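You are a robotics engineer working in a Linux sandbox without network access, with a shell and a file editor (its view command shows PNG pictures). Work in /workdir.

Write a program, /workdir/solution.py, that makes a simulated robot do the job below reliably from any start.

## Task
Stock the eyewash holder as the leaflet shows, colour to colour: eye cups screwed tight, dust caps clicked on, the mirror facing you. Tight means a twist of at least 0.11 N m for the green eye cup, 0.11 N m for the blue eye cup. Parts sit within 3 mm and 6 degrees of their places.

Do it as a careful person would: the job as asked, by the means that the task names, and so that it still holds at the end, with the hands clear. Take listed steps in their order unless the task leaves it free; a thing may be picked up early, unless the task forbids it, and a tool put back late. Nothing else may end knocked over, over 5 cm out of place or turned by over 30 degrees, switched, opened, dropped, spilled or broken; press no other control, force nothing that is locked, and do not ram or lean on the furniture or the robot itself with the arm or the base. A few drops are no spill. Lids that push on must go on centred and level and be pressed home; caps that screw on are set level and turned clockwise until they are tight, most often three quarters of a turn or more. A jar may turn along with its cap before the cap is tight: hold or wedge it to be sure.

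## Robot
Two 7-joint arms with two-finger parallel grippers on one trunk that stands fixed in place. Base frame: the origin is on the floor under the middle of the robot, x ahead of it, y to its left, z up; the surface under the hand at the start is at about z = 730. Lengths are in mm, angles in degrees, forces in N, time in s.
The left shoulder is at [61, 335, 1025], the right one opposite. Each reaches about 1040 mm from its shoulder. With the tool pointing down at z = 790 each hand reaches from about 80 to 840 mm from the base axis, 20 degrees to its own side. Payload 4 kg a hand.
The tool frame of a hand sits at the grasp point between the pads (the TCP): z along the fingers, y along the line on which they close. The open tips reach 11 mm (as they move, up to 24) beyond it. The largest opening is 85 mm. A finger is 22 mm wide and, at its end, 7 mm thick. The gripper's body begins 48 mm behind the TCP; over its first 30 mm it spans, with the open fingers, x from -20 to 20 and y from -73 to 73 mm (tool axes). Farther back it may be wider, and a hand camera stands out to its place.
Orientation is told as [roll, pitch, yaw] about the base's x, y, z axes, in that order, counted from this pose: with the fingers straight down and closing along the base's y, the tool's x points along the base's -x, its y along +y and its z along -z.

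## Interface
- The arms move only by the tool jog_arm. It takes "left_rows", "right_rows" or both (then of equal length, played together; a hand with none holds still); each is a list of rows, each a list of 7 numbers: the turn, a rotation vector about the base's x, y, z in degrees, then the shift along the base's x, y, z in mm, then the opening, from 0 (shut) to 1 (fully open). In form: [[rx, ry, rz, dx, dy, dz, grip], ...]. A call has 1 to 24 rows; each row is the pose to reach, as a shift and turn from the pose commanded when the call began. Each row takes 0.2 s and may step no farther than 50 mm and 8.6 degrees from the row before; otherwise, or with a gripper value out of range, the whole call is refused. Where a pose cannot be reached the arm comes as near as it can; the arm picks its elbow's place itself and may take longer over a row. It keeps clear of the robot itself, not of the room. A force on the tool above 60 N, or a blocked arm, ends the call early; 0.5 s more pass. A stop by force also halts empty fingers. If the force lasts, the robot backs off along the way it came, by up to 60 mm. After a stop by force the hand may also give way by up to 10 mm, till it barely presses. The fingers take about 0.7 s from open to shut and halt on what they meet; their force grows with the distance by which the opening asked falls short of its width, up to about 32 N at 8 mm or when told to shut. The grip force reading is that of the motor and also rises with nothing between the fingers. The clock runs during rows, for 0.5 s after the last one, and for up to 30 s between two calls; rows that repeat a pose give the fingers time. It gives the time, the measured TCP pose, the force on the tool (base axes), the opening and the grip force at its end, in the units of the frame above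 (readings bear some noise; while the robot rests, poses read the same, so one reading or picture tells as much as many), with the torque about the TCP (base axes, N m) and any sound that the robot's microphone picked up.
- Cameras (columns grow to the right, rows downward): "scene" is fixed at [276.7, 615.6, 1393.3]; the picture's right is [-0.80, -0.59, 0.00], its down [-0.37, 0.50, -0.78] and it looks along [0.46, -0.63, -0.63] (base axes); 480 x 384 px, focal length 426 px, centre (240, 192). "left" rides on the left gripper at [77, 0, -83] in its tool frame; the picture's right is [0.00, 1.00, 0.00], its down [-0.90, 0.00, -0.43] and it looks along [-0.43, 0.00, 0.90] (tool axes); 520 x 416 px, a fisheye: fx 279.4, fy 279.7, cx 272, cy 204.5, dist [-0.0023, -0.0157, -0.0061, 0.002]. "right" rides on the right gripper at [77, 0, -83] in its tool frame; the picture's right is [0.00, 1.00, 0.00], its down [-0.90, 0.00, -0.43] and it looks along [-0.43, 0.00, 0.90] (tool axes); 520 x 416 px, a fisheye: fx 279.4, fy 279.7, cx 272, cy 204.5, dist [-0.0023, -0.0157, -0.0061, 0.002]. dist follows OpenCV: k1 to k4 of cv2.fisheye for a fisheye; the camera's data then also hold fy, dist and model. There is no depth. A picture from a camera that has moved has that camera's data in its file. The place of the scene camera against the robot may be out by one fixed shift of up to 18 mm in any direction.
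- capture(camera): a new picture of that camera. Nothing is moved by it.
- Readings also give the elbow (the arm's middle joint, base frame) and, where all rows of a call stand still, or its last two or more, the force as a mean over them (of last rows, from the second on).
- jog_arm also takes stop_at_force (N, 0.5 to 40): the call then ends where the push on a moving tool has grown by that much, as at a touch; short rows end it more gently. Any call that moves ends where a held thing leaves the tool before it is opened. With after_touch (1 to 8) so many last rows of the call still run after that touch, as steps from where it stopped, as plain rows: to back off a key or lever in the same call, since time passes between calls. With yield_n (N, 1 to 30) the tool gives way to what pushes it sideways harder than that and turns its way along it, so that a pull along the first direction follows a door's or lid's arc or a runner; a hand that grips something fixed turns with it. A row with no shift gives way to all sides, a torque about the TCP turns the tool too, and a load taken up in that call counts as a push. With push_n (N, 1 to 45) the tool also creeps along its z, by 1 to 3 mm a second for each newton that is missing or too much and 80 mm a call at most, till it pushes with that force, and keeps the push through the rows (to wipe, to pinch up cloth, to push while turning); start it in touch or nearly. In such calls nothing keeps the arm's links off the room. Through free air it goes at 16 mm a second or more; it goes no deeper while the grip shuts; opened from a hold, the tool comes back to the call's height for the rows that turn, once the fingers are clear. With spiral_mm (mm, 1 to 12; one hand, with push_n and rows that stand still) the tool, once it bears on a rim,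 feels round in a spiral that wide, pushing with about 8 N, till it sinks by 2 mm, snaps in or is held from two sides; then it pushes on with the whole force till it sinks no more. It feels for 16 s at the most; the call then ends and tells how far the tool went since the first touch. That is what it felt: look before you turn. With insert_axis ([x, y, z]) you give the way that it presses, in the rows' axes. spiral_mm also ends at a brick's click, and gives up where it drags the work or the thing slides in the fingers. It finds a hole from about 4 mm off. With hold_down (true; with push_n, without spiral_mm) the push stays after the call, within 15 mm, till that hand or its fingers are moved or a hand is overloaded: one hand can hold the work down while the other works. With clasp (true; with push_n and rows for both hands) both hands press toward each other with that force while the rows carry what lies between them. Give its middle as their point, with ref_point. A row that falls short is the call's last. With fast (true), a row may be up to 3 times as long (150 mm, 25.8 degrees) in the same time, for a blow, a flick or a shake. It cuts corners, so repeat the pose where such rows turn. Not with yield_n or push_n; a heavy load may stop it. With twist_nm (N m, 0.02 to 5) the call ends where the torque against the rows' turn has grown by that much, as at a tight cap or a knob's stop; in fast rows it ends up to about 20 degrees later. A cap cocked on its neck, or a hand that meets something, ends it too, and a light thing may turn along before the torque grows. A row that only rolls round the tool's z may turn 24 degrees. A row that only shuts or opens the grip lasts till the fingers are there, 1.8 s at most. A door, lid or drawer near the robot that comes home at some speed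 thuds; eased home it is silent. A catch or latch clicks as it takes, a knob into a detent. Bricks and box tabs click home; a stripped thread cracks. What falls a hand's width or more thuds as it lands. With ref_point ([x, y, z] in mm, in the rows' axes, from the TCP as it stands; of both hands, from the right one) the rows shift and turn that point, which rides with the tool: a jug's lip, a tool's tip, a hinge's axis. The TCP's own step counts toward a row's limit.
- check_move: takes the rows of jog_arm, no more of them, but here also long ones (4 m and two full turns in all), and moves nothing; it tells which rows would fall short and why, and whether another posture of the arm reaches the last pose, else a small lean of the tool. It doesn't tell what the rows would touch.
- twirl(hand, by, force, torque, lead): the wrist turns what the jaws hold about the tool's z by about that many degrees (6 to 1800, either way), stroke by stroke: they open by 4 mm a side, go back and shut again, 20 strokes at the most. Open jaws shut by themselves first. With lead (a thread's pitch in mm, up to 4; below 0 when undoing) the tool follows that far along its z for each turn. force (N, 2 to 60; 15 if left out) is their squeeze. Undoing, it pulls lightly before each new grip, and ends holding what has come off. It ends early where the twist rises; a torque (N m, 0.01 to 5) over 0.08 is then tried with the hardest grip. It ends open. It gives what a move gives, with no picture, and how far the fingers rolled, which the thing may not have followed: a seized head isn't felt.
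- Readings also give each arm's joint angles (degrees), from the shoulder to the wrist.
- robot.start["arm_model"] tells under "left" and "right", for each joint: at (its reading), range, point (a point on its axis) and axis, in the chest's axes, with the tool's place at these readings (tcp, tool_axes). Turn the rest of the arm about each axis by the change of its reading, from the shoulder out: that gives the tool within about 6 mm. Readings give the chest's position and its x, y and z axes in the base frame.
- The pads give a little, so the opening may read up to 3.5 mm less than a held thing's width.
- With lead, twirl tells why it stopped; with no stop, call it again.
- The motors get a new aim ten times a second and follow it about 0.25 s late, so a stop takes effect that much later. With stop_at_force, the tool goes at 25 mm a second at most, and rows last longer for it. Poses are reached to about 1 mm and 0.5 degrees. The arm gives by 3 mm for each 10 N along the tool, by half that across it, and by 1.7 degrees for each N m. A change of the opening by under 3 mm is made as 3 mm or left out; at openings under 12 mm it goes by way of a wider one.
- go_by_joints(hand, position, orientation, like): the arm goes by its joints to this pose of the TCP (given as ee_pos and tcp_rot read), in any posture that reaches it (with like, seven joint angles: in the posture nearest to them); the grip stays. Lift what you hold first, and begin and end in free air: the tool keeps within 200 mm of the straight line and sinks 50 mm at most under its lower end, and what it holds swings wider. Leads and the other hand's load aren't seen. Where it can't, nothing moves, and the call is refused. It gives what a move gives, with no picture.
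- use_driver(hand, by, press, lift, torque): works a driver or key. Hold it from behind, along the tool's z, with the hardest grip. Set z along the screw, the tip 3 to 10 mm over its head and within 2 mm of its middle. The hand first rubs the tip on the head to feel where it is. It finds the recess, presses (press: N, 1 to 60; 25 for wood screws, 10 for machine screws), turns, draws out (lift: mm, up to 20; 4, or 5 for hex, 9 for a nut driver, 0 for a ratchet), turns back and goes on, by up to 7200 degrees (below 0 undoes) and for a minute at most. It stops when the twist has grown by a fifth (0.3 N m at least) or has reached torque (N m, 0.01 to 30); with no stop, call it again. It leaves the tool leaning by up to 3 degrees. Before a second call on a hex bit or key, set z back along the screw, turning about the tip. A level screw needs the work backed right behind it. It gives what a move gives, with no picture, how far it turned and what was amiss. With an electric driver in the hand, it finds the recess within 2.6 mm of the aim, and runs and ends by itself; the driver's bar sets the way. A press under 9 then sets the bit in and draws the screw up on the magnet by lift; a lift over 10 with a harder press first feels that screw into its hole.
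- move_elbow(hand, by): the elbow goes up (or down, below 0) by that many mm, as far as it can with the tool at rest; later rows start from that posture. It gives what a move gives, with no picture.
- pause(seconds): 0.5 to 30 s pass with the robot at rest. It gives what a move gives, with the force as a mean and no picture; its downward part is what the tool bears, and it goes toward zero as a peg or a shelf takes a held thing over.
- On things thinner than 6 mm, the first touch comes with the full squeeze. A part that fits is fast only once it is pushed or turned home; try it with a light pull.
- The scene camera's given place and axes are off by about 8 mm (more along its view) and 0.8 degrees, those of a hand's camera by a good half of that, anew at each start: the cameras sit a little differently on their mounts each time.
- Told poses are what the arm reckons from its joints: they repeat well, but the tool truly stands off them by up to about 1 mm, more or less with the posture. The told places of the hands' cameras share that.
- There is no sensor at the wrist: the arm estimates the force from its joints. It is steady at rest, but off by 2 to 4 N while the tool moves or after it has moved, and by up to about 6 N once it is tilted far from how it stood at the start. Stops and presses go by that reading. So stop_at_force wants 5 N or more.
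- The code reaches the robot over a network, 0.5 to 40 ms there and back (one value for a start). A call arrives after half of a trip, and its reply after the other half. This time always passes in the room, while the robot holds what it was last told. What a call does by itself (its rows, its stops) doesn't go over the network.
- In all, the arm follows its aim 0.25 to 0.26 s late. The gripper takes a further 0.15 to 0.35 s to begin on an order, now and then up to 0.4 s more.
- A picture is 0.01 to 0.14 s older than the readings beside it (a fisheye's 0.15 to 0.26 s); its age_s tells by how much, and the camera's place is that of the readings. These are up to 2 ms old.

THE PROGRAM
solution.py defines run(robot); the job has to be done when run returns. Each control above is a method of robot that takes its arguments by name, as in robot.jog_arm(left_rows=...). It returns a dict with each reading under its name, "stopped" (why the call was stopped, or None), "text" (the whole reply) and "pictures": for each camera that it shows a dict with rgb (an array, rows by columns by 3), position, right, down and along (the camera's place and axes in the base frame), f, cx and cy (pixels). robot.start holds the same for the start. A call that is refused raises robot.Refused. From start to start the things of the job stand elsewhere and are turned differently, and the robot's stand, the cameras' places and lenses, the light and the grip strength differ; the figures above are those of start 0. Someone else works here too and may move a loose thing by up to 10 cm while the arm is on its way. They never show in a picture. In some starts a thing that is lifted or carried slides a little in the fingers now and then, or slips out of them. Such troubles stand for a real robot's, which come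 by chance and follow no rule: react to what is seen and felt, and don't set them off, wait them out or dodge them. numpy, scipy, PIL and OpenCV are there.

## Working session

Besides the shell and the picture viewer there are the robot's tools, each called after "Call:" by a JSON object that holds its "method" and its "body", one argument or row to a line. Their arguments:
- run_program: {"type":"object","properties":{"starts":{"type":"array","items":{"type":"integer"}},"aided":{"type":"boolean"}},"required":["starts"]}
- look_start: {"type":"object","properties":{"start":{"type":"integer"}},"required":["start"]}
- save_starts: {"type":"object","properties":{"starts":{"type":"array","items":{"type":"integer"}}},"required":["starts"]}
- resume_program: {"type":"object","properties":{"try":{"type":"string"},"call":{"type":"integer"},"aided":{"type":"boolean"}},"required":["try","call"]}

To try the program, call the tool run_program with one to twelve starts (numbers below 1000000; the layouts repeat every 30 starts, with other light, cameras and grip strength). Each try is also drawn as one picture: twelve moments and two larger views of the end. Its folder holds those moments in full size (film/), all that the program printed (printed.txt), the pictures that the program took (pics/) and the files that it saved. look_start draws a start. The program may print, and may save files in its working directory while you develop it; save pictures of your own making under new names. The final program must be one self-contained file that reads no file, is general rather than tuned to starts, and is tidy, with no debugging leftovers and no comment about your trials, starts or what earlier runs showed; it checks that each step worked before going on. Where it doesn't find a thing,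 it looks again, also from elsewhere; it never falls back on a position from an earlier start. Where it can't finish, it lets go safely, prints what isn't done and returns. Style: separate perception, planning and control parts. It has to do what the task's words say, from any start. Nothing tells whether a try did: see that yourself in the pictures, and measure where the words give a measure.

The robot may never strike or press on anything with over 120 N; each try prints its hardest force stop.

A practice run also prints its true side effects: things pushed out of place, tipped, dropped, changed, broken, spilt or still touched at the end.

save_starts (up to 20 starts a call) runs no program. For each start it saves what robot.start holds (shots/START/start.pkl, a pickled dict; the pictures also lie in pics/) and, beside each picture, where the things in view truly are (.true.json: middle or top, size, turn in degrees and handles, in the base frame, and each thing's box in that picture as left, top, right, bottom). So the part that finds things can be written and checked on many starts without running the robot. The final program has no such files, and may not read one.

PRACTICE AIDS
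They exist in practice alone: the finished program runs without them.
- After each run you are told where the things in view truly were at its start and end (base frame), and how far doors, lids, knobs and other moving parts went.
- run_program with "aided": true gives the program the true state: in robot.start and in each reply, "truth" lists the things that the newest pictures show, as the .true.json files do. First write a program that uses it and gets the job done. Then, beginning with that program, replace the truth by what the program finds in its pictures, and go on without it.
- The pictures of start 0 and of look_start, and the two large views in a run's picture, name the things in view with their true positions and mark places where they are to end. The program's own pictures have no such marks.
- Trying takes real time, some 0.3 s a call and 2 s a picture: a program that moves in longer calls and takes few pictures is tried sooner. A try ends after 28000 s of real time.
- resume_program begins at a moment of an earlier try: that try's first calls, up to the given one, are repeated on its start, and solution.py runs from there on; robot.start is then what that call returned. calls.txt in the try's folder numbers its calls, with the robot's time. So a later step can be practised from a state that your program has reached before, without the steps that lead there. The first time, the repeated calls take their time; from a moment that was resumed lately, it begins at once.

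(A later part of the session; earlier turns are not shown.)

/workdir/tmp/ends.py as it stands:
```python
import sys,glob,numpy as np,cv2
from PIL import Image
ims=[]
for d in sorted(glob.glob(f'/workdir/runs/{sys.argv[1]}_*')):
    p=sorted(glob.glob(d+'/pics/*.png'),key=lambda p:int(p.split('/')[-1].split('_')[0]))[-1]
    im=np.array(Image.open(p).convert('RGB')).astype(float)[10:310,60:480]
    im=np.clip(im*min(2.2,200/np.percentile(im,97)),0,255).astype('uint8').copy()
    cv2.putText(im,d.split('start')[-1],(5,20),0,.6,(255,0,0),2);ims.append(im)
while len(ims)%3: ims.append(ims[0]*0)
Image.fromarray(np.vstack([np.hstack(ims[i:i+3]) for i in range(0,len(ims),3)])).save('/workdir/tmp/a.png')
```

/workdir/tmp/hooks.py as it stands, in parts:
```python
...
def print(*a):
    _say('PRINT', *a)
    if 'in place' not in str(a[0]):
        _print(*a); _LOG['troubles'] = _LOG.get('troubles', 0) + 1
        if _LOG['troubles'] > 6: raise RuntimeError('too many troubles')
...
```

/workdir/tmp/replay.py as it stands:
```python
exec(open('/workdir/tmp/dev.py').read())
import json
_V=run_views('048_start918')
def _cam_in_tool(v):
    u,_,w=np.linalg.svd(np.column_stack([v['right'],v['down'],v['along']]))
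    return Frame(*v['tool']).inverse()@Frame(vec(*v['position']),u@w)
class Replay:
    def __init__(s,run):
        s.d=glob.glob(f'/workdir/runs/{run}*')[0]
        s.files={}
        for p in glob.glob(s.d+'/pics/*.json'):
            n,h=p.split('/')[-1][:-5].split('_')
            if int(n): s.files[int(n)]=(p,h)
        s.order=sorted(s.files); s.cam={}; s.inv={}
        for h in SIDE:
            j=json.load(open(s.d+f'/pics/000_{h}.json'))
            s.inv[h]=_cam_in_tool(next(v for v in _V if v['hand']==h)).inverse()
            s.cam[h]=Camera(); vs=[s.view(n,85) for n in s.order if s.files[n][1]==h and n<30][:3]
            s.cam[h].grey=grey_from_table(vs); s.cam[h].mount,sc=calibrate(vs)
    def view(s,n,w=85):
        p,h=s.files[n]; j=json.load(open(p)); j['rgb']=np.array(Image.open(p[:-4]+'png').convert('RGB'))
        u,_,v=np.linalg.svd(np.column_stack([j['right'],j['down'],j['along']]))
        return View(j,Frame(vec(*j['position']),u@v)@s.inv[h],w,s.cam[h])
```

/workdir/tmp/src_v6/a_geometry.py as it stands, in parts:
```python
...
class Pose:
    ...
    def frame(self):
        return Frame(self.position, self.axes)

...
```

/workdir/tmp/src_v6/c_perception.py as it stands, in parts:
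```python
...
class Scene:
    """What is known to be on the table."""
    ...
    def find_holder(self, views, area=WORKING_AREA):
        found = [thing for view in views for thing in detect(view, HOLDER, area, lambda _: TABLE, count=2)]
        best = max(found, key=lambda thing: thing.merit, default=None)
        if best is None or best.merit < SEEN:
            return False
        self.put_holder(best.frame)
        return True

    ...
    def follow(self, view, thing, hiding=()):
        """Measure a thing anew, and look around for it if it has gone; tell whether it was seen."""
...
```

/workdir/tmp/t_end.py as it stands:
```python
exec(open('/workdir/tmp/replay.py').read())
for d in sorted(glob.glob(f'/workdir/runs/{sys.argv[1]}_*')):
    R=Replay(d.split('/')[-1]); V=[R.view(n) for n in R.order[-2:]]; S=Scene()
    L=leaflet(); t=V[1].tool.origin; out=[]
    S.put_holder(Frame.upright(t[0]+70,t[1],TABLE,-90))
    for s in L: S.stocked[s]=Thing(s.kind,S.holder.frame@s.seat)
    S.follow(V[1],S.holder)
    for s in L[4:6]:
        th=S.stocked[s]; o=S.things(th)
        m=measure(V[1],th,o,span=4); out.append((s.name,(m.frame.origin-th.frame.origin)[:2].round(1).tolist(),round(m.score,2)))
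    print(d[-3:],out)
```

View /workdir/tmp/a.png

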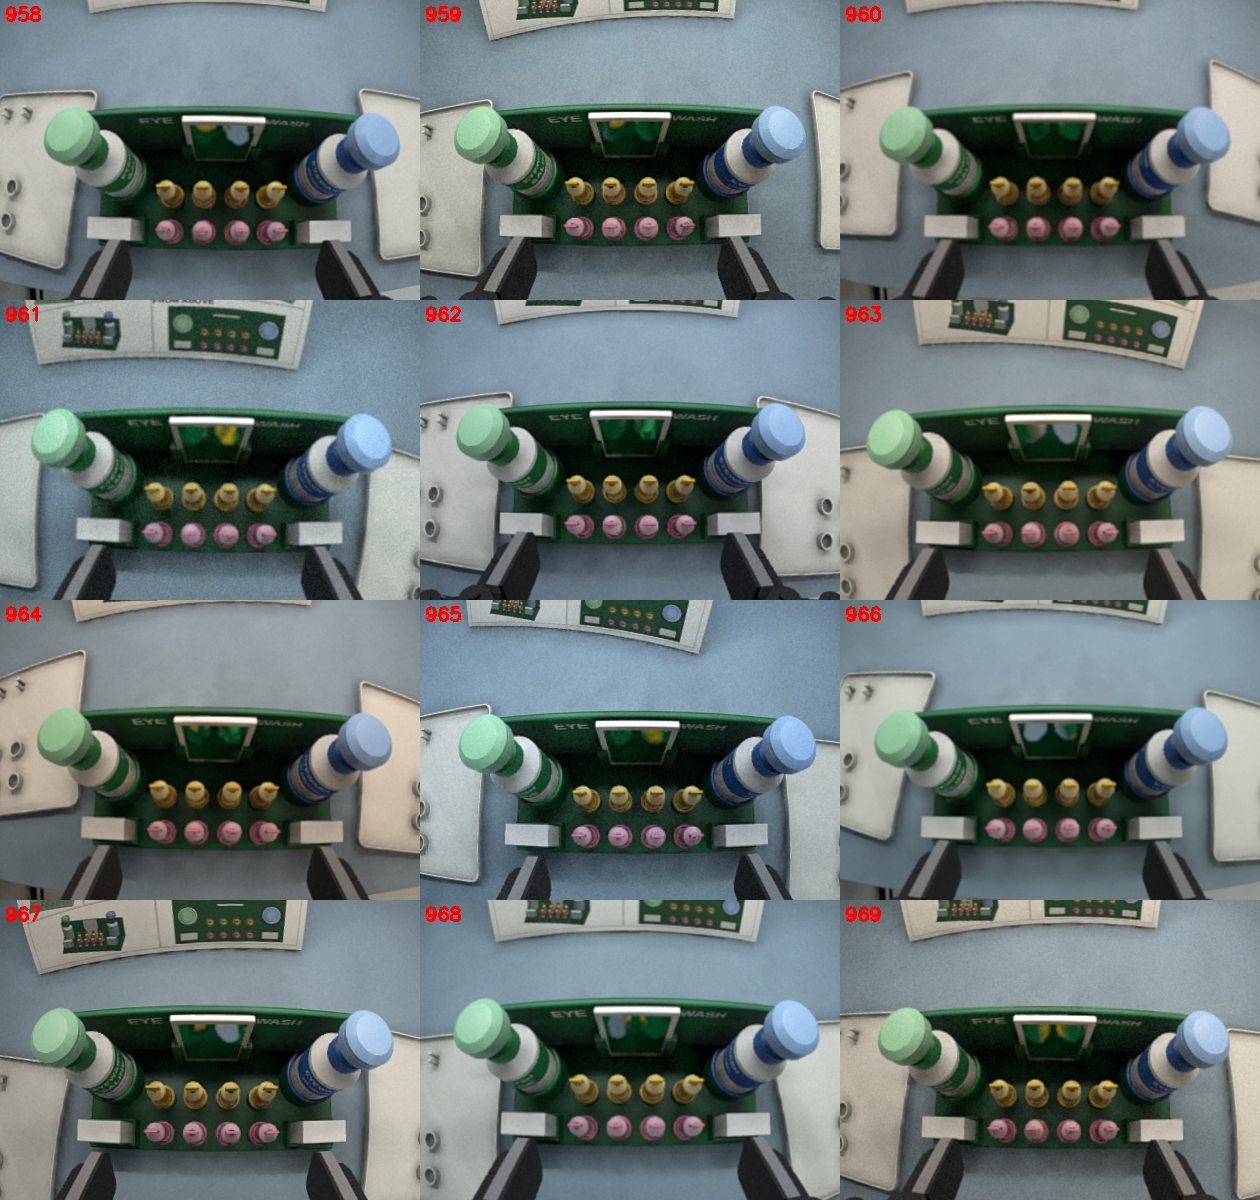

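Call:
{"method": "run_program", "body": {
  "starts": [970,971,972,973,974,975,976,977,978]
}}

```text
start 970: the program ran to its end; ended at 1015 s after 673 calls; force stops 0; side effects: none; picture: runs/057_start970/film.png
truly, at the start (base frame, mm): eyewash holder middle [657.0, 120.0, 786.0], turned 33.0 degrees; green eyewash bottle middle [848.0, 409.0, 795.0], turned -132.0 degrees; pink pod middle [509.0, 399.0, 775.0], turned -84.0 degrees; pink pod middle [504.0, 449.0, 775.0], turned -84.0 degrees; pink pod middle [559.0, 404.0, 775.0], turned -84.0 degrees; pink pod middle [554.0, 454.0, 775.0], turned -84.0 degrees; eye pad pack middle [614.0, 437.0, 765.0], turned -84.0 degrees; blue eyewash bottle middle [691.0, -242.0, 799.0], turned -98.0 degrees; yellow pod middle [525.0, -233.0, 775.0], turned -111.0 degrees; yellow pod middle [507.0, -280.0, 775.0], turned -111.0 degrees; yellow pod middle [572.0, -251.0, 775.0], turned -111.0 degrees; yellow pod middle [554.0, -298.0, 775.0], turned -111.0 degrees; eye pad pack middle [616.0, -298.0, 765.0], turned -111.0 degrees; mirror middle [670.0, 448.0, 793.0], turned -84.0 degrees; green eye cup middle [598.0, 337.0, 755.0], turned -84.0 degrees; green dust cap middle [524.0, 334.0, 743.0], turned -84.0 degrees
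truly, at the end (base frame, mm): eyewash holder middle [583.0, 69.0, 786.0], turned -90.0 degrees; green eyewash bottle middle [599.0, 181.0, 803.0], turned -121.0 degrees; pink pod middle [537.0, 123.0, 779.0], turned -89.0 degrees; pink pod middle [537.0, 87.0, 779.0], turned -89.0 degrees; pink pod middle [537.0, 15.0, 779.0], turned -90.0 degrees; pink pod middle [537.0, 51.0, 779.0], turned -90.0 degrees; eye pad pack middle [538.0, 181.0, 769.0], turned -90.0 degrees; blue eyewash bottle middle [599.0, -44.0, 803.0], turned -92.0 degrees; yellow pod middle [578.0, 15.0, 779.0], turned -90.0 degrees; yellow pod middle [577.0, 123.0, 779.0], turned -90.0 degrees; yellow pod middle [577.0, 86.0, 779.0], turned -90.0 degrees; yellow pod middle [577.0, 51.0, 779.0], turned -90.0 degrees; eye pad pack middle [537.0, -43.0, 769.0], turned -90.0 degrees; mirror middle [627.0, 69.0, 797.0], turned -90.0 degrees; green eye cup middle [599.0, 181.0, 875.0], turned -75.0 degrees; green dust cap middle [599.0, 181.0, 896.0], turned -59.0 degrees
The green bottle is in place.
The blue bottle is in place.
The green eye cup is in place.
The blue eye cup is in place.
The green dust cap is in place.
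The blue dust cap is in place.
The mirror is in place.
The yellow pod 1 is in place.
The yellow pod 2 is in place.
The yellow pod 3 is in place.
The yellow pod 4 is in place.
The pink pod 1 is in place.
The pink pod 2 is in place.
The pink pod 3 is in place.
The pink pod 4 is in place.
The eye pad pack 1 is in place.
The eye pad pack 2 is in place.
The holder is stocked.

start 971: the program ran to its end; ended at 969 s after 652 calls; force stops 0; side effects: none; picture: runs/057_start971/film.png
truly, at the start (base frame, mm): eyewash holder middle [552.0, 27.0, 786.0], turned -42.0 degrees; green eyewash bottle middle [648.0, 288.0, 799.0], turned -97.0 degrees; pink pod middle [467.0, 323.0, 775.0], turned -82.0 degrees; pink pod middle [460.0, 372.0, 775.0], turned -82.0 degrees; pink pod middle [517.0, 330.0, 775.0], turned -82.0 degrees; pink pod middle [509.0, 379.0, 775.0], turned -82.0 degrees; eye pad pack middle [570.0, 366.0, 765.0], turned -82.0 degrees; blue eyewash bottle middle [637.0, -234.0, 799.0], turned 66.0 degrees; yellow pod middle [458.0, -300.0, 775.0], turned -95.0 degrees; yellow pod middle [453.0, -350.0, 775.0], turned -95.0 degrees; yellow pod middle [508.0, -304.0, 775.0], turned -95.0 degrees; yellow pod middle [503.0, -354.0, 775.0], turned -95.0 degrees; eye pad pack middle [563.0, -337.0, 765.0], turned -95.0 degrees; mirror middle [629.0, 380.0, 793.0], turned -82.0 degrees; green eye cup middle [559.0, 265.0, 755.0], turned -82.0 degrees; green dust cap middle [485.0, 259.0, 743.0], turned -82.0 degrees
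truly, at the end (base frame, mm): eyewash holder middle [582.0, 8.0, 786.0], turned -90.0 degrees; green eyewash bottle middle [598.0, 120.0, 803.0], turned -135.0 degrees; pink pod middle [536.0, 61.0, 779.0], turned -89.0 degrees; pink pod middle [536.0, -11.0, 779.0], turned -90.0 degrees; pink pod middle [537.0, -47.0, 779.0], turned -90.0 degrees; pink pod middle [536.0, 25.0, 779.0], turned -91.0 degrees; eye pad pack middle [536.0, 120.0, 769.0], turned -90.0 degrees; blue eyewash bottle middle [599.0, -104.0, 803.0], turned 74.0 degrees; yellow pod middle [576.0, -47.0, 779.0], turned -87.0 degrees; yellow pod middle [576.0, 61.0, 779.0], turned -91.0 degrees; yellow pod middle [576.0, 26.0, 779.0], turned -89.0 degrees; yellow pod middle [576.0, -10.0, 779.0], turned -89.0 degrees; eye pad pack middle [536.0, -106.0, 769.0], turned -90.0 degrees; mirror middle [626.0, 7.0, 797.0], turned -90.0 degrees; green eye cup middle [598.0, 120.0, 875.0], turned -73.0 degrees; green dust cap middle [598.0, 120.0, 896.0], turned -45.0 degrees
The green bottle is in place.
The blue bottle is in place.
The green eye cup is in place.
The blue eye cup is in place.
The green dust cap is in place.
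The blue dust cap is in place.
The mirror is in place.
The yellow pod 1 is in place.
The yellow pod 2 is in place.
The yellow pod 3 is in place.
The yellow pod 4 is in place.
The pink pod 1 is in place.
The pink pod 2 is in place.
The pink pod 3 is in place.
The pink pod 4 is in place.
The eye pad pack 1 is in place.
The eye pad pack 2 is in place.
The holder is stocked.

start 972: the program ran to its end; ended at 1050 s after 694 calls; force stops 0; side effects: none; picture: runs/057_start972/film.png
truly, at the start (base frame, mm): eyewash holder middle [578.0, -113.0, 786.0], turned 19.0 degrees; green eyewash bottle middle [808.0, 209.0, 795.0], turned 15.0 degrees; pink pod middle [449.0, 241.0, 775.0], turned -99.0 degrees; pink pod middle [457.0, 291.0, 775.0], turned -99.0 degrees; pink pod middle [498.0, 233.0, 775.0], turned -99.0 degrees; pink pod middle [506.0, 283.0, 775.0], turned -99.0 degrees; eye pad pack middle [560.0, 252.0, 765.0], turned -99.0 degrees; blue eyewash bottle middle [695.0, -425.0, 795.0], turned 127.0 degrees; yellow pod middle [467.0, -388.0, 775.0], turned -97.0 degrees; yellow pod middle [461.0, -438.0, 775.0], turned -97.0 degrees; yellow pod middle [517.0, -394.0, 775.0], turned -97.0 degrees; yellow pod middle [511.0, -444.0, 775.0], turned -97.0 degrees; eye pad pack middle [571.0, -429.0, 765.0], turned -97.0 degrees; mirror middle [616.0, 248.0, 793.0], turned -99.0 degrees; green eye cup middle [519.0, 159.0, 755.0], turned -99.0 degrees; green dust cap middle [446.0, 175.0, 743.0], turned -99.0 degrees
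truly, at the end (base frame, mm): eyewash holder middle [581.0, -82.0, 786.0], turned -90.0 degrees; green eyewash bottle middle [596.0, 31.0, 803.0], turned 15.0 degrees; pink pod middle [536.0, -136.0, 779.0], turned -91.0 degrees; pink pod middle [535.0, -100.0, 779.0], turned -89.0 degrees; pink pod middle [535.0, -28.0, 779.0], turned -89.0 degrees; pink pod middle [535.0, -64.0, 779.0], turned -89.0 degrees; eye pad pack middle [534.0, 29.0, 769.0], turned -90.0 degrees; blue eyewash bottle middle [598.0, -194.0, 803.0], turned 79.0 degrees; yellow pod middle [575.0, -136.0, 779.0], turned -89.0 degrees; yellow pod middle [574.0, -28.0, 779.0], turned -89.0 degrees; yellow pod middle [575.0, -64.0, 779.0], turned -88.0 degrees; yellow pod middle [575.0, -100.0, 779.0], turned -90.0 degrees; eye pad pack middle [536.0, -194.0, 769.0], turned -90.0 degrees; mirror middle [625.0, -81.0, 797.0], turned -90.0 degrees; green eye cup middle [596.0, 31.0, 875.0], turned -89.0 degrees; green dust cap middle [596.0, 31.0, 896.0], turned -41.0 degrees
turning the holder: the fingers closed on 0 mm instead of 8.
The green bottle is in place.
The blue bottle is in place.
The green eye cup is in place.
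The blue eye cup is in place.
The green dust cap is in place.
The blue dust cap is in place.
The mirror is in place.
The yellow pod 1 is in place.
The yellow pod 2 is in place.
The yellow pod 3 is in place.
The yellow pod 4 is in place.
The pink pod 1 is in place.
The pink pod 2 is in place.
The pink pod 3 is in place.
The pink pod 4 is in place.
The eye pad pack 1 is in place.
The eye pad pack 2 is in place.
The holder is stocked.

start 973: the program ran to its end; ended at 1037 s after 680 calls; force stops 0; side effects: none; picture: runs/057_start973/film.png
truly, at the start (base frame, mm): eyewash holder middle [633.0, -43.0, 786.0], turned -10.0 degrees; green eyewash bottle middle [752.0, 154.0, 795.0], turned 82.0 degrees; pink pod middle [496.0, 224.0, 775.0], turned -95.0 degrees; pink pod middle [500.0, 274.0, 775.0], turned -95.0 degrees; pink pod middle [546.0, 220.0, 775.0], turned -95.0 degrees; pink pod middle [550.0, 270.0, 775.0], turned -95.0 degrees; eye pad pack middle [606.0, 243.0, 765.0], turned -95.0 degrees; blue eyewash bottle middle [768.0, -252.0, 795.0], turned 162.0 degrees; yellow pod middle [497.0, -440.0, 775.0], turned -76.0 degrees; yellow pod middle [509.0, -489.0, 775.0], turned -76.0 degrees; yellow pod middle [545.0, -428.0, 775.0], turned -76.0 degrees; yellow pod middle [557.0, -476.0, 775.0], turned -76.0 degrees; eye pad pack middle [608.0, -441.0, 765.0], turned -76.0 degrees; mirror middle [663.0, 243.0, 793.0], turned -95.0 degrees; green eye cup middle [572.0, 147.0, 755.0], turned -95.0 degrees; green dust cap middle [499.0, 157.0, 743.0], turned -95.0 degrees
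truly, at the end (base frame, mm): eyewash holder middle [581.0, -82.0, 786.0], turned -90.0 degrees; green eyewash bottle middle [597.0, 30.0, 803.0], turned 67.0 degrees; pink pod middle [535.0, -29.0, 779.0], turned -91.0 degrees; pink pod middle [535.0, -65.0, 779.0], turned -90.0 degrees; pink pod middle [535.0, -137.0, 779.0], turned -87.0 degrees; pink pod middle [535.0, -100.0, 779.0], turned -89.0 degrees; eye pad pack middle [535.0, 30.0, 769.0], turned -90.0 degrees; blue eyewash bottle middle [598.0, -194.0, 803.0], turned 119.0 degrees; yellow pod middle [575.0, -136.0, 779.0], turned -90.0 degrees; yellow pod middle [575.0, -28.0, 779.0], turned -92.0 degrees; yellow pod middle [575.0, -64.0, 779.0], turned -89.0 degrees; yellow pod middle [575.0, -100.0, 779.0], turned -90.0 degrees; eye pad pack middle [535.0, -194.0, 769.0], turned -90.0 degrees; mirror middle [625.0, -82.0, 797.0], turned -90.0 degrees; green eye cup middle [597.0, 30.0, 875.0], turned -89.0 degrees; green dust cap middle [597.0, 30.0, 896.0], turned -45.0 degrees
The green bottle is in place.
The blue bottle is in place.
The green eye cup is in place.
The blue eye cup is in place.
The green dust cap is in place.
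The blue dust cap is in place.
The mirror is in place.
The yellow pod 1 is in place.
The yellow pod 2 is in place.
The yellow pod 3 is in place.
The yellow pod 4 is in place.
The pink pod 1 is in place.
The pink pod 2 is in place.
The pink pod 3 is in place.
The pink pod 4 is in place.
The eye pad pack 1 is in place.
The eye pad pack 2 is in place.
The holder is stocked.

start 974: the program ran to its end; ended at 1051 s after 699 calls; force stops 0; side effects: none; picture: runs/057_start974/film.png
truly, at the start (base frame, mm): eyewash holder middle [683.0, -50.0, 786.0], turned 159.0 degrees; green eyewash bottle middle [822.0, 252.0, 795.0], turned 92.0 degrees; pink pod middle [547.0, 269.0, 775.0], turned -94.0 degrees; pink pod middle [550.0, 319.0, 775.0], turned -94.0 degrees; pink pod middle [597.0, 266.0, 775.0], turned -94.0 degrees; pink pod middle [600.0, 316.0, 775.0], turned -94.0 degrees; eye pad pack middle [656.0, 290.0, 765.0], turned -94.0 degrees; blue eyewash bottle middle [733.0, -354.0, 799.0], turned -175.0 degrees; yellow pod middle [564.0, -351.0, 775.0], turned -81.0 degrees; yellow pod middle [572.0, -400.0, 775.0], turned -81.0 degrees; yellow pod middle [614.0, -343.0, 775.0], turned -81.0 degrees; yellow pod middle [621.0, -393.0, 775.0], turned -81.0 degrees; eye pad pack middle [675.0, -362.0, 765.0], turned -81.0 degrees; mirror middle [713.0, 291.0, 793.0], turned -94.0 degrees; green eye cup middle [624.0, 194.0, 755.0], turned -94.0 degrees; green dust cap middle [550.0, 203.0, 743.0], turned -94.0 degrees
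truly, at the end (base frame, mm): eyewash holder middle [582.0, -28.0, 786.0], turned -90.0 degrees; green eyewash bottle middle [598.0, 85.0, 803.0], turned 105.0 degrees; pink pod middle [536.0, 26.0, 779.0], turned -89.0 degrees; pink pod middle [536.0, -46.0, 779.0], turned -90.0 degrees; pink pod middle [536.0, -82.0, 779.0], turned -91.0 degrees; pink pod middle [535.0, -9.0, 779.0], turned -90.0 degrees; eye pad pack middle [535.0, 85.0, 769.0], turned -90.0 degrees; blue eyewash bottle middle [597.0, -140.0, 803.0], turned 145.0 degrees; yellow pod middle [575.0, -81.0, 779.0], turned -91.0 degrees; yellow pod middle [575.0, 26.0, 779.0], turned -90.0 degrees; yellow pod middle [575.0, -10.0, 779.0], turned -90.0 degrees; yellow pod middle [575.0, -46.0, 779.0], turned -90.0 degrees; eye pad pack middle [535.0, -140.0, 769.0], turned -90.0 degrees; mirror middle [626.0, -28.0, 797.0], turned -89.0 degrees; green eye cup middle [598.0, 85.0, 875.0], turned -91.0 degrees; green dust cap middle [598.0, 85.0, 896.0], turned -153.0 degrees
The green bottle is in place.
The blue bottle is in place.
The green eye cup is in place.
The blue eye cup is in place.
The green dust cap is in place.
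The blue dust cap is in place.
The mirror is in place.
The yellow pod 1 is in place.
The yellow pod 2 is in place.
The yellow pod 3 is in place.
The yellow pod 4 is in place.
The pink pod 1 is in place.
The pink pod 2 is in place.
The pink pod 3 is in place.
The pink pod 4 is in place.
The eye pad pack 1 is in place.
The eye pad pack 2 is in place.
The holder is stocked.

start 975: the program ran to its end; ended at 1030 s after 675 calls; force stops 0; side effects: none; picture: runs/057_start975/film.png
truly, at the start (base frame, mm): eyewash holder middle [574.0, -11.0, 786.0], turned 160.0 degrees; green eyewash bottle middle [724.0, 267.0, 795.0], turned 74.0 degrees; pink pod middle [457.0, 374.0, 775.0], turned -95.0 degrees; pink pod middle [461.0, 424.0, 775.0], turned -95.0 degrees; pink pod middle [507.0, 370.0, 775.0], turned -95.0 degrees; pink pod middle [511.0, 420.0, 775.0], turned -95.0 degrees; eye pad pack middle [567.0, 394.0, 765.0], turned -95.0 degrees; blue eyewash bottle middle [780.0, -209.0, 795.0], turned -90.0 degrees; yellow pod middle [449.0, -264.0, 775.0], turned -92.0 degrees; yellow pod middle [448.0, -314.0, 775.0], turned -92.0 degrees; yellow pod middle [499.0, -266.0, 775.0], turned -92.0 degrees; yellow pod middle [498.0, -316.0, 775.0], turned -92.0 degrees; eye pad pack middle [556.0, -296.0, 765.0], turned -92.0 degrees; mirror middle [624.0, 394.0, 793.0], turned -95.0 degrees; green eye cup middle [534.0, 298.0, 755.0], turned -95.0 degrees; green dust cap middle [460.0, 308.0, 743.0], turned -95.0 degrees
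truly, at the end (base frame, mm): eyewash holder middle [583.0, 24.0, 786.0], turned -90.0 degrees; green eyewash bottle middle [600.0, 135.0, 803.0], turned 119.0 degrees; pink pod middle [537.0, -30.0, 779.0], turned -90.0 degrees; pink pod middle [537.0, 6.0, 779.0], turned -90.0 degrees; pink pod middle [538.0, 79.0, 779.0], turned -90.0 degrees; pink pod middle [537.0, 43.0, 779.0], turned -90.0 degrees; eye pad pack middle [538.0, 137.0, 769.0], turned -91.0 degrees; blue eyewash bottle middle [598.0, -88.0, 803.0], turned -90.0 degrees; yellow pod middle [576.0, -30.0, 779.0], turned -90.0 degrees; yellow pod middle [577.0, 78.0, 779.0], turned -90.0 degrees; yellow pod middle [577.0, 42.0, 779.0], turned -90.0 degrees; yellow pod middle [577.0, 6.0, 779.0], turned -91.0 degrees; eye pad pack middle [536.0, -88.0, 769.0], turned -90.0 degrees; mirror middle [627.0, 23.0, 797.0], turned -90.0 degrees; green eye cup middle [600.0, 135.0, 875.0], turned -89.0 degrees; green dust cap middle [600.0, 135.0, 896.0], turned -45.0 degrees
The green bottle is in place.
The blue bottle is in place.
The green eye cup is in place.
The blue eye cup is in place.
The green dust cap is in place.
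The blue dust cap is in place.
The mirror is in place.
The yellow pod 1 is in place.
The yellow pod 2 is in place.
The yellow pod 3 is in place.
The yellow pod 4 is in place.
The pink pod 1 is in place.
The pink pod 2 is in place.
The pink pod 3 is in place.
The pink pod 4 is in place.
The eye pad pack 1 is in place.
The eye pad pack 2 is in place.
The holder is stocked.

start 976: the program ran to its end; ended at 1053 s after 687 calls; force stops 0; side effects: none; picture: runs/057_start976/film.png
truly, at the start (base frame, mm): eyewash holder middle [650.0, -22.0, 786.0], turned -50.0 degrees; green eyewash bottle middle [833.0, 236.0, 795.0], turned 109.0 degrees; pink pod middle [603.0, 315.0, 775.0], turned -90.0 degrees; pink pod middle [602.0, 365.0, 775.0], turned -90.0 degrees; pink pod middle [653.0, 315.0, 775.0], turned -90.0 degrees; pink pod middle [652.0, 365.0, 775.0], turned -90.0 degrees; eye pad pack middle [710.0, 343.0, 765.0], turned -90.0 degrees; blue eyewash bottle middle [884.0, -324.0, 795.0], turned -65.0 degrees; yellow pod middle [564.0, -320.0, 775.0], turned -90.0 degrees; yellow pod middle [564.0, -370.0, 775.0], turned -90.0 degrees; yellow pod middle [614.0, -320.0, 775.0], turned -90.0 degrees; yellow pod middle [614.0, -370.0, 775.0], turned -90.0 degrees; eye pad pack middle [672.0, -349.0, 765.0], turned -90.0 degrees; mirror middle [770.0, 349.0, 793.0], turned -90.0 degrees; green eye cup middle [685.0, 245.0, 755.0], turned -90.0 degrees; green dust cap middle [611.0, 249.0, 743.0], turned -90.0 degrees
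truly, at the end (base frame, mm): eyewash holder middle [581.0, -1.0, 786.0], turned -90.0 degrees; green eyewash bottle middle [598.0, 111.0, 803.0], turned 125.0 degrees; pink pod middle [535.0, 53.0, 779.0], turned -90.0 degrees; pink pod middle [535.0, -20.0, 779.0], turned -90.0 degrees; pink pod middle [536.0, -55.0, 779.0], turned -92.0 degrees; pink pod middle [535.0, 17.0, 779.0], turned -90.0 degrees; eye pad pack middle [535.0, 110.0, 769.0], turned -90.0 degrees; blue eyewash bottle middle [597.0, -114.0, 803.0], turned -80.0 degrees; yellow pod middle [575.0, -55.0, 779.0], turned -91.0 degrees; yellow pod middle [575.0, 53.0, 779.0], turned -89.0 degrees; yellow pod middle [575.0, 17.0, 779.0], turned -90.0 degrees; yellow pod middle [575.0, -19.0, 779.0], turned -90.0 degrees; eye pad pack middle [534.0, -113.0, 769.0], turned -90.0 degrees; mirror middle [625.0, -2.0, 797.0], turned -90.0 degrees; green eye cup middle [598.0, 111.0, 875.0], turned -88.0 degrees; green dust cap middle [598.0, 111.0, 896.0], turned -152.0 degrees
The green bottle is in place.
The blue bottle is in place.
The green eye cup is in place.
The blue eye cup is in place.
The green dust cap is in place.
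The blue dust cap is in place.
The mirror is in place.
The yellow pod 1 is in place.
The yellow pod 2 is in place.
The yellow pod 3 is in place.
The yellow pod 4 is in place.
The pink pod 1 is in place.
The pink pod 2 is in place.
The pink pod 3 is in place.
The pink pod 4 is in place.
The eye pad pack 1 is in place.
The eye pad pack 2 is in place.
The holder is stocked.

start 977: the program ran to its end; ended at 1043 s after 693 calls; force stops 0; side effects: none; picture: runs/057_start977/film.png
truly, at the start (base frame, mm): eyewash holder middle [667.0, 60.0, 786.0], turned -158.0 degrees; green eyewash bottle middle [779.0, 340.0, 795.0], turned -180.0 degrees; pink pod middle [503.0, 320.0, 775.0], turned -90.0 degrees; pink pod middle [503.0, 370.0, 775.0], turned -90.0 degrees; pink pod middle [553.0, 320.0, 775.0], turned -90.0 degrees; pink pod middle [553.0, 370.0, 775.0], turned -90.0 degrees; eye pad pack middle [611.0, 348.0, 765.0], turned -90.0 degrees; blue eyewash bottle middle [763.0, -127.0, 795.0], turned 81.0 degrees; yellow pod middle [505.0, -234.0, 775.0], turned -98.0 degrees; yellow pod middle [498.0, -284.0, 775.0], turned -98.0 degrees; yellow pod middle [554.0, -242.0, 775.0], turned -98.0 degrees; yellow pod middle [547.0, -291.0, 775.0], turned -98.0 degrees; eye pad pack middle [608.0, -278.0, 765.0], turned -98.0 degrees; mirror middle [668.0, 352.0, 793.0], turned -90.0 degrees; green eye cup middle [584.0, 250.0, 755.0], turned -90.0 degrees; green dust cap middle [510.0, 254.0, 743.0], turned -90.0 degrees
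truly, at the end (base frame, mm): eyewash holder middle [582.0, 39.0, 786.0], turned -90.0 degrees; green eyewash bottle middle [599.0, 151.0, 803.0], turned -149.0 degrees; pink pod middle [536.0, 93.0, 779.0], turned -89.0 degrees; pink pod middle [536.0, 57.0, 779.0], turned -89.0 degrees; pink pod middle [536.0, -15.0, 779.0], turned -90.0 degrees; pink pod middle [536.0, 21.0, 779.0], turned -90.0 degrees; eye pad pack middle [537.0, 151.0, 769.0], turned -90.0 degrees; blue eyewash bottle middle [598.0, -74.0, 803.0], turned 77.0 degrees; yellow pod middle [576.0, -15.0, 779.0], turned -91.0 degrees; yellow pod middle [576.0, 93.0, 779.0], turned -90.0 degrees; yellow pod middle [577.0, 56.0, 779.0], turned -87.0 degrees; yellow pod middle [576.0, 21.0, 779.0], turned -91.0 degrees; eye pad pack middle [535.0, -72.0, 769.0], turned -90.0 degrees; mirror middle [626.0, 38.0, 797.0], turned -90.0 degrees; green eye cup middle [599.0, 151.0, 875.0], turned -71.0 degrees; green dust cap middle [599.0, 151.0, 896.0], turned -31.0 degrees
The green bottle is in place.
The blue bottle is in place.
The green eye cup is in place.
The blue eye cup is in place.
The green dust cap is in place.
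The blue dust cap is in place.
The mirror is in place.
The yellow pod 1 is in place.
The yellow pod 2 is in place.
The yellow pod 3 is in place.
The yellow pod 4 is in place.
The pink pod 1 is in place.
The pink pod 2 is in place.
The pink pod 3 is in place.
The pink pod 4 is in place.
The eye pad pack 1 is in place.
The eye pad pack 2 is in place.
The holder is stocked.

start 978: the program ran to its end; ended at 1019 s after 686 calls; force stops 0; side effects: none; picture: runs/057_start978/film.png
truly, at the start (base frame, mm): eyewash holder middle [673.0, 76.0, 786.0], turned -171.0 degrees; green eyewash bottle middle [895.0, 357.0, 795.0], turned 67.0 degrees; pink pod middle [557.0, 311.0, 775.0], turned -85.0 degrees; pink pod middle [552.0, 360.0, 775.0], turned -85.0 degrees; pink pod middle [606.0, 315.0, 775.0], turned -85.0 degrees; pink pod middle [602.0, 365.0, 775.0], turned -85.0 degrees; eye pad pack middle [662.0, 348.0, 765.0], turned -85.0 degrees; blue eyewash bottle middle [900.0, -259.0, 795.0], turned -78.0 degrees; yellow pod middle [556.0, -270.0, 775.0], turned -98.0 degrees; yellow pod middle [549.0, -320.0, 775.0], turned -98.0 degrees; yellow pod middle [605.0, -277.0, 775.0], turned -98.0 degrees; yellow pod middle [598.0, -326.0, 775.0], turned -98.0 degrees; eye pad pack middle [659.0, -312.0, 765.0], turned -98.0 degrees; mirror middle [717.0, 358.0, 793.0], turned -85.0 degrees; green eye cup middle [644.0, 248.0, 755.0], turned -85.0 degrees; green dust cap middle [570.0, 245.0, 743.0], turned -85.0 degrees
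truly, at the end (base frame, mm): eyewash holder middle [583.0, 19.0, 786.0], turned -90.0 degrees; green eyewash bottle middle [600.0, 130.0, 803.0], turned 81.0 degrees; pink pod middle [537.0, 73.0, 779.0], turned -90.0 degrees; pink pod middle [536.0, 37.0, 779.0], turned -90.0 degrees; pink pod middle [536.0, -35.0, 779.0], turned -91.0 degrees; pink pod middle [536.0, 1.0, 779.0], turned -90.0 degrees; eye pad pack middle [537.0, 131.0, 769.0], turned -91.0 degrees; blue eyewash bottle middle [598.0, -93.0, 803.0], turned -94.0 degrees; yellow pod middle [577.0, 73.0, 779.0], turned -89.0 degrees; yellow pod middle [576.0, 37.0, 779.0], turned -91.0 degrees; yellow pod middle [576.0, -35.0, 779.0], turned -90.0 degrees; yellow pod middle [576.0, 1.0, 779.0], turned -90.0 degrees; eye pad pack middle [535.0, -93.0, 769.0], turned -90.0 degrees; mirror middle [627.0, 18.0, 797.0], turned -90.0 degrees; green eye cup middle [600.0, 130.0, 875.0], turned -45.0 degrees; green dust cap middle [600.0, 130.0, 896.0], turned -150.0 degrees
The green bottle is in place.
The blue bottle is in place.
The green eye cup is in place.
The blue eye cup is in place.
The green dust cap is in place.
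The blue dust cap is in place.
The mirror is in place.
The yellow pod 1 is in place.
The yellow pod 2 is in place.
The yellow pod 3 is in place.
The yellow pod 4 is in place.
The pink pod 1 is in place.
The pink pod 2 is in place.
The pink pod 3 is in place.
The pink pod 4 is in place.
The eye pad pack 1 is in place.
The eye pad pack 2 is in place.
The holder is stocked.
```

```bash
cd /workdir && export OMP_NUM_THREADS=1 && cmp solution.py tmp/final_v6.py && echo same && ls runs | tail -4 && python tmp/t_end.py 057 && ls runs/057_start972/pics/*.png | sed 's/.*\///' | sed -n 4,20p | tr '\n' ' ' && python tmp/ends.py 057
```

```text
same
057_start975
057_start976
057_start977
057_start978
970 [('green dust cap', [-0.8, -0.7], 0.66), ('blue dust cap', [-0.8, 0.6], 0.74)]
971 [('green dust cap', [-1.2, -0.3], 0.62), ('blue dust cap', [-0.5, 1.1], 0.63)]
972 [('green dust cap', [-1.1, -0.2], 0.76), ('blue dust cap', [-0.9, 0.0], 0.56)]
973 [('green dust cap', [-1.0, -0.9], 0.74), ('blue dust cap', [-0.9, 0.6], 0.68)]
974 [('green dust cap', [-0.7, -0.9], 0.6), ('blue dust cap', [-0.9, 0.7], 0.67)]
975 [('green dust cap', [-0.1, -0.8], 0.73), ('blue dust cap', [-0.4, 0.1], 0.69)]
976 [('green dust cap', [-0.8, -0.8], 0.69), ('blue dust cap', [-1.0, 0.3], 0.71)]
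977 [('green dust cap', [-1.0, -0.6], 0.71), ('blue dust cap', [-0.4, 0.3], 0.68)]
978 [('green dust cap', [-0.6, -2.0], 0.7), ('blue dust cap', [-0.6, 1.9], 0.72)]
007_left.png 011_left.png 015_left.png 019_right.png 022_right.png 026_right.png 030_right.png 043_left.png 047_left.png 050_left.png 054_right.png 057_right.png 061_right.png 065_right.png 080_right.png 085_left.png 090_left.png 
```

View /workdir/tmp/a.png

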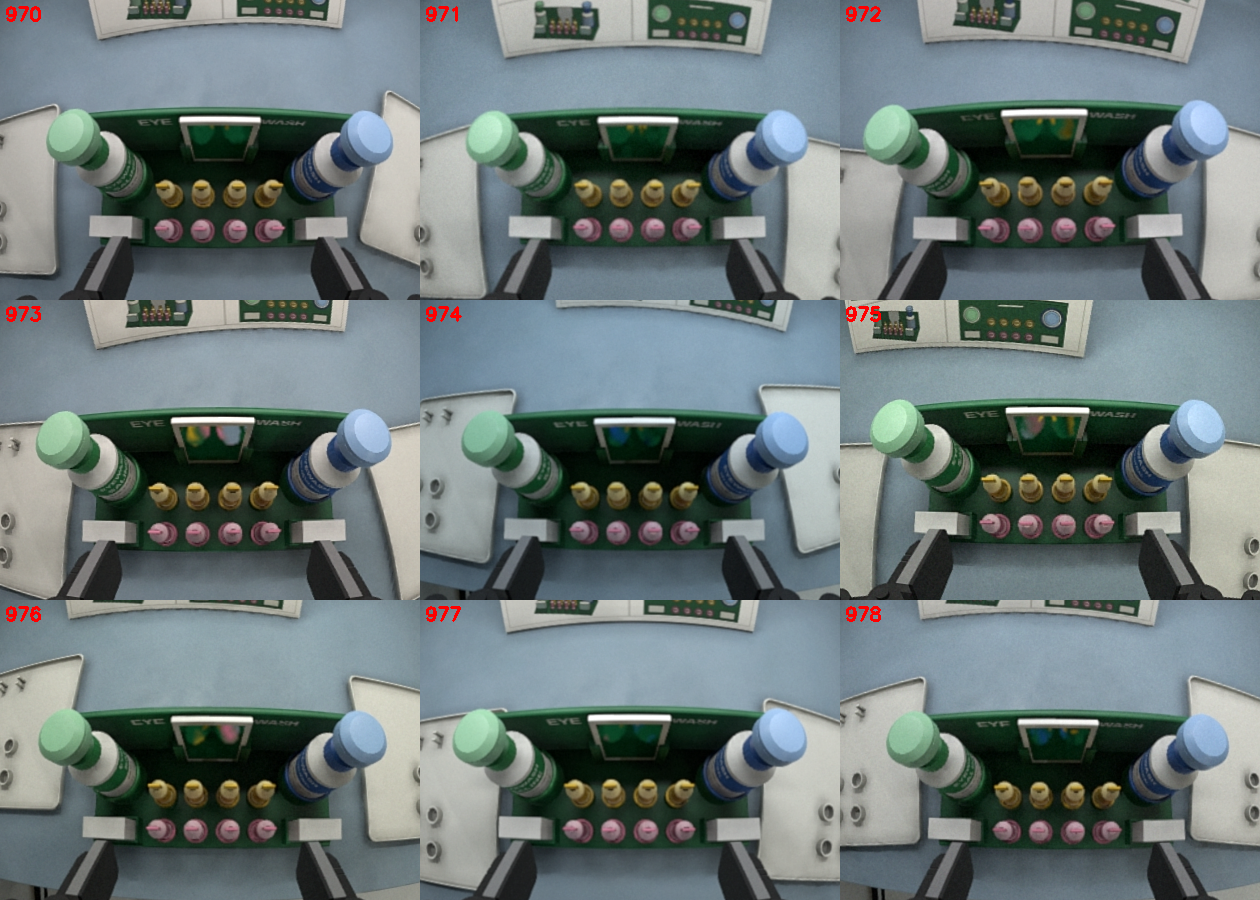

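```bash
cd /workdir && export OMP_NUM_THREADS=1 && cat > tmp/t972.py <<'E'
exec(open('/workdir/tmp/replay.py').read())
R=Replay('057_start972')
for ns in ((7,11,15,19,22,26),(43,47,50,54,57,61)):
    S=Scene(); print(ns,S.find_holder([R.view(n) for n in ns]),S.holder.frame.origin,round(S.holder.frame.yaw))
    if ns[0]==7: print(30,S.follow(R.view(30,34),S.holder),S.holder.frame.origin,round(S.holder.frame.yaw))
E
python tmp/t972.py
```

```text
(7, 11, 15, 19, 22, 26) True [ 579.04 -113.05  730.  ] 19
30 True [ 578.63 -113.96  730.  ] 18
(43, 47, 50, 54, 57, 61) True [609.37 -44.98 730.  ] 19
```

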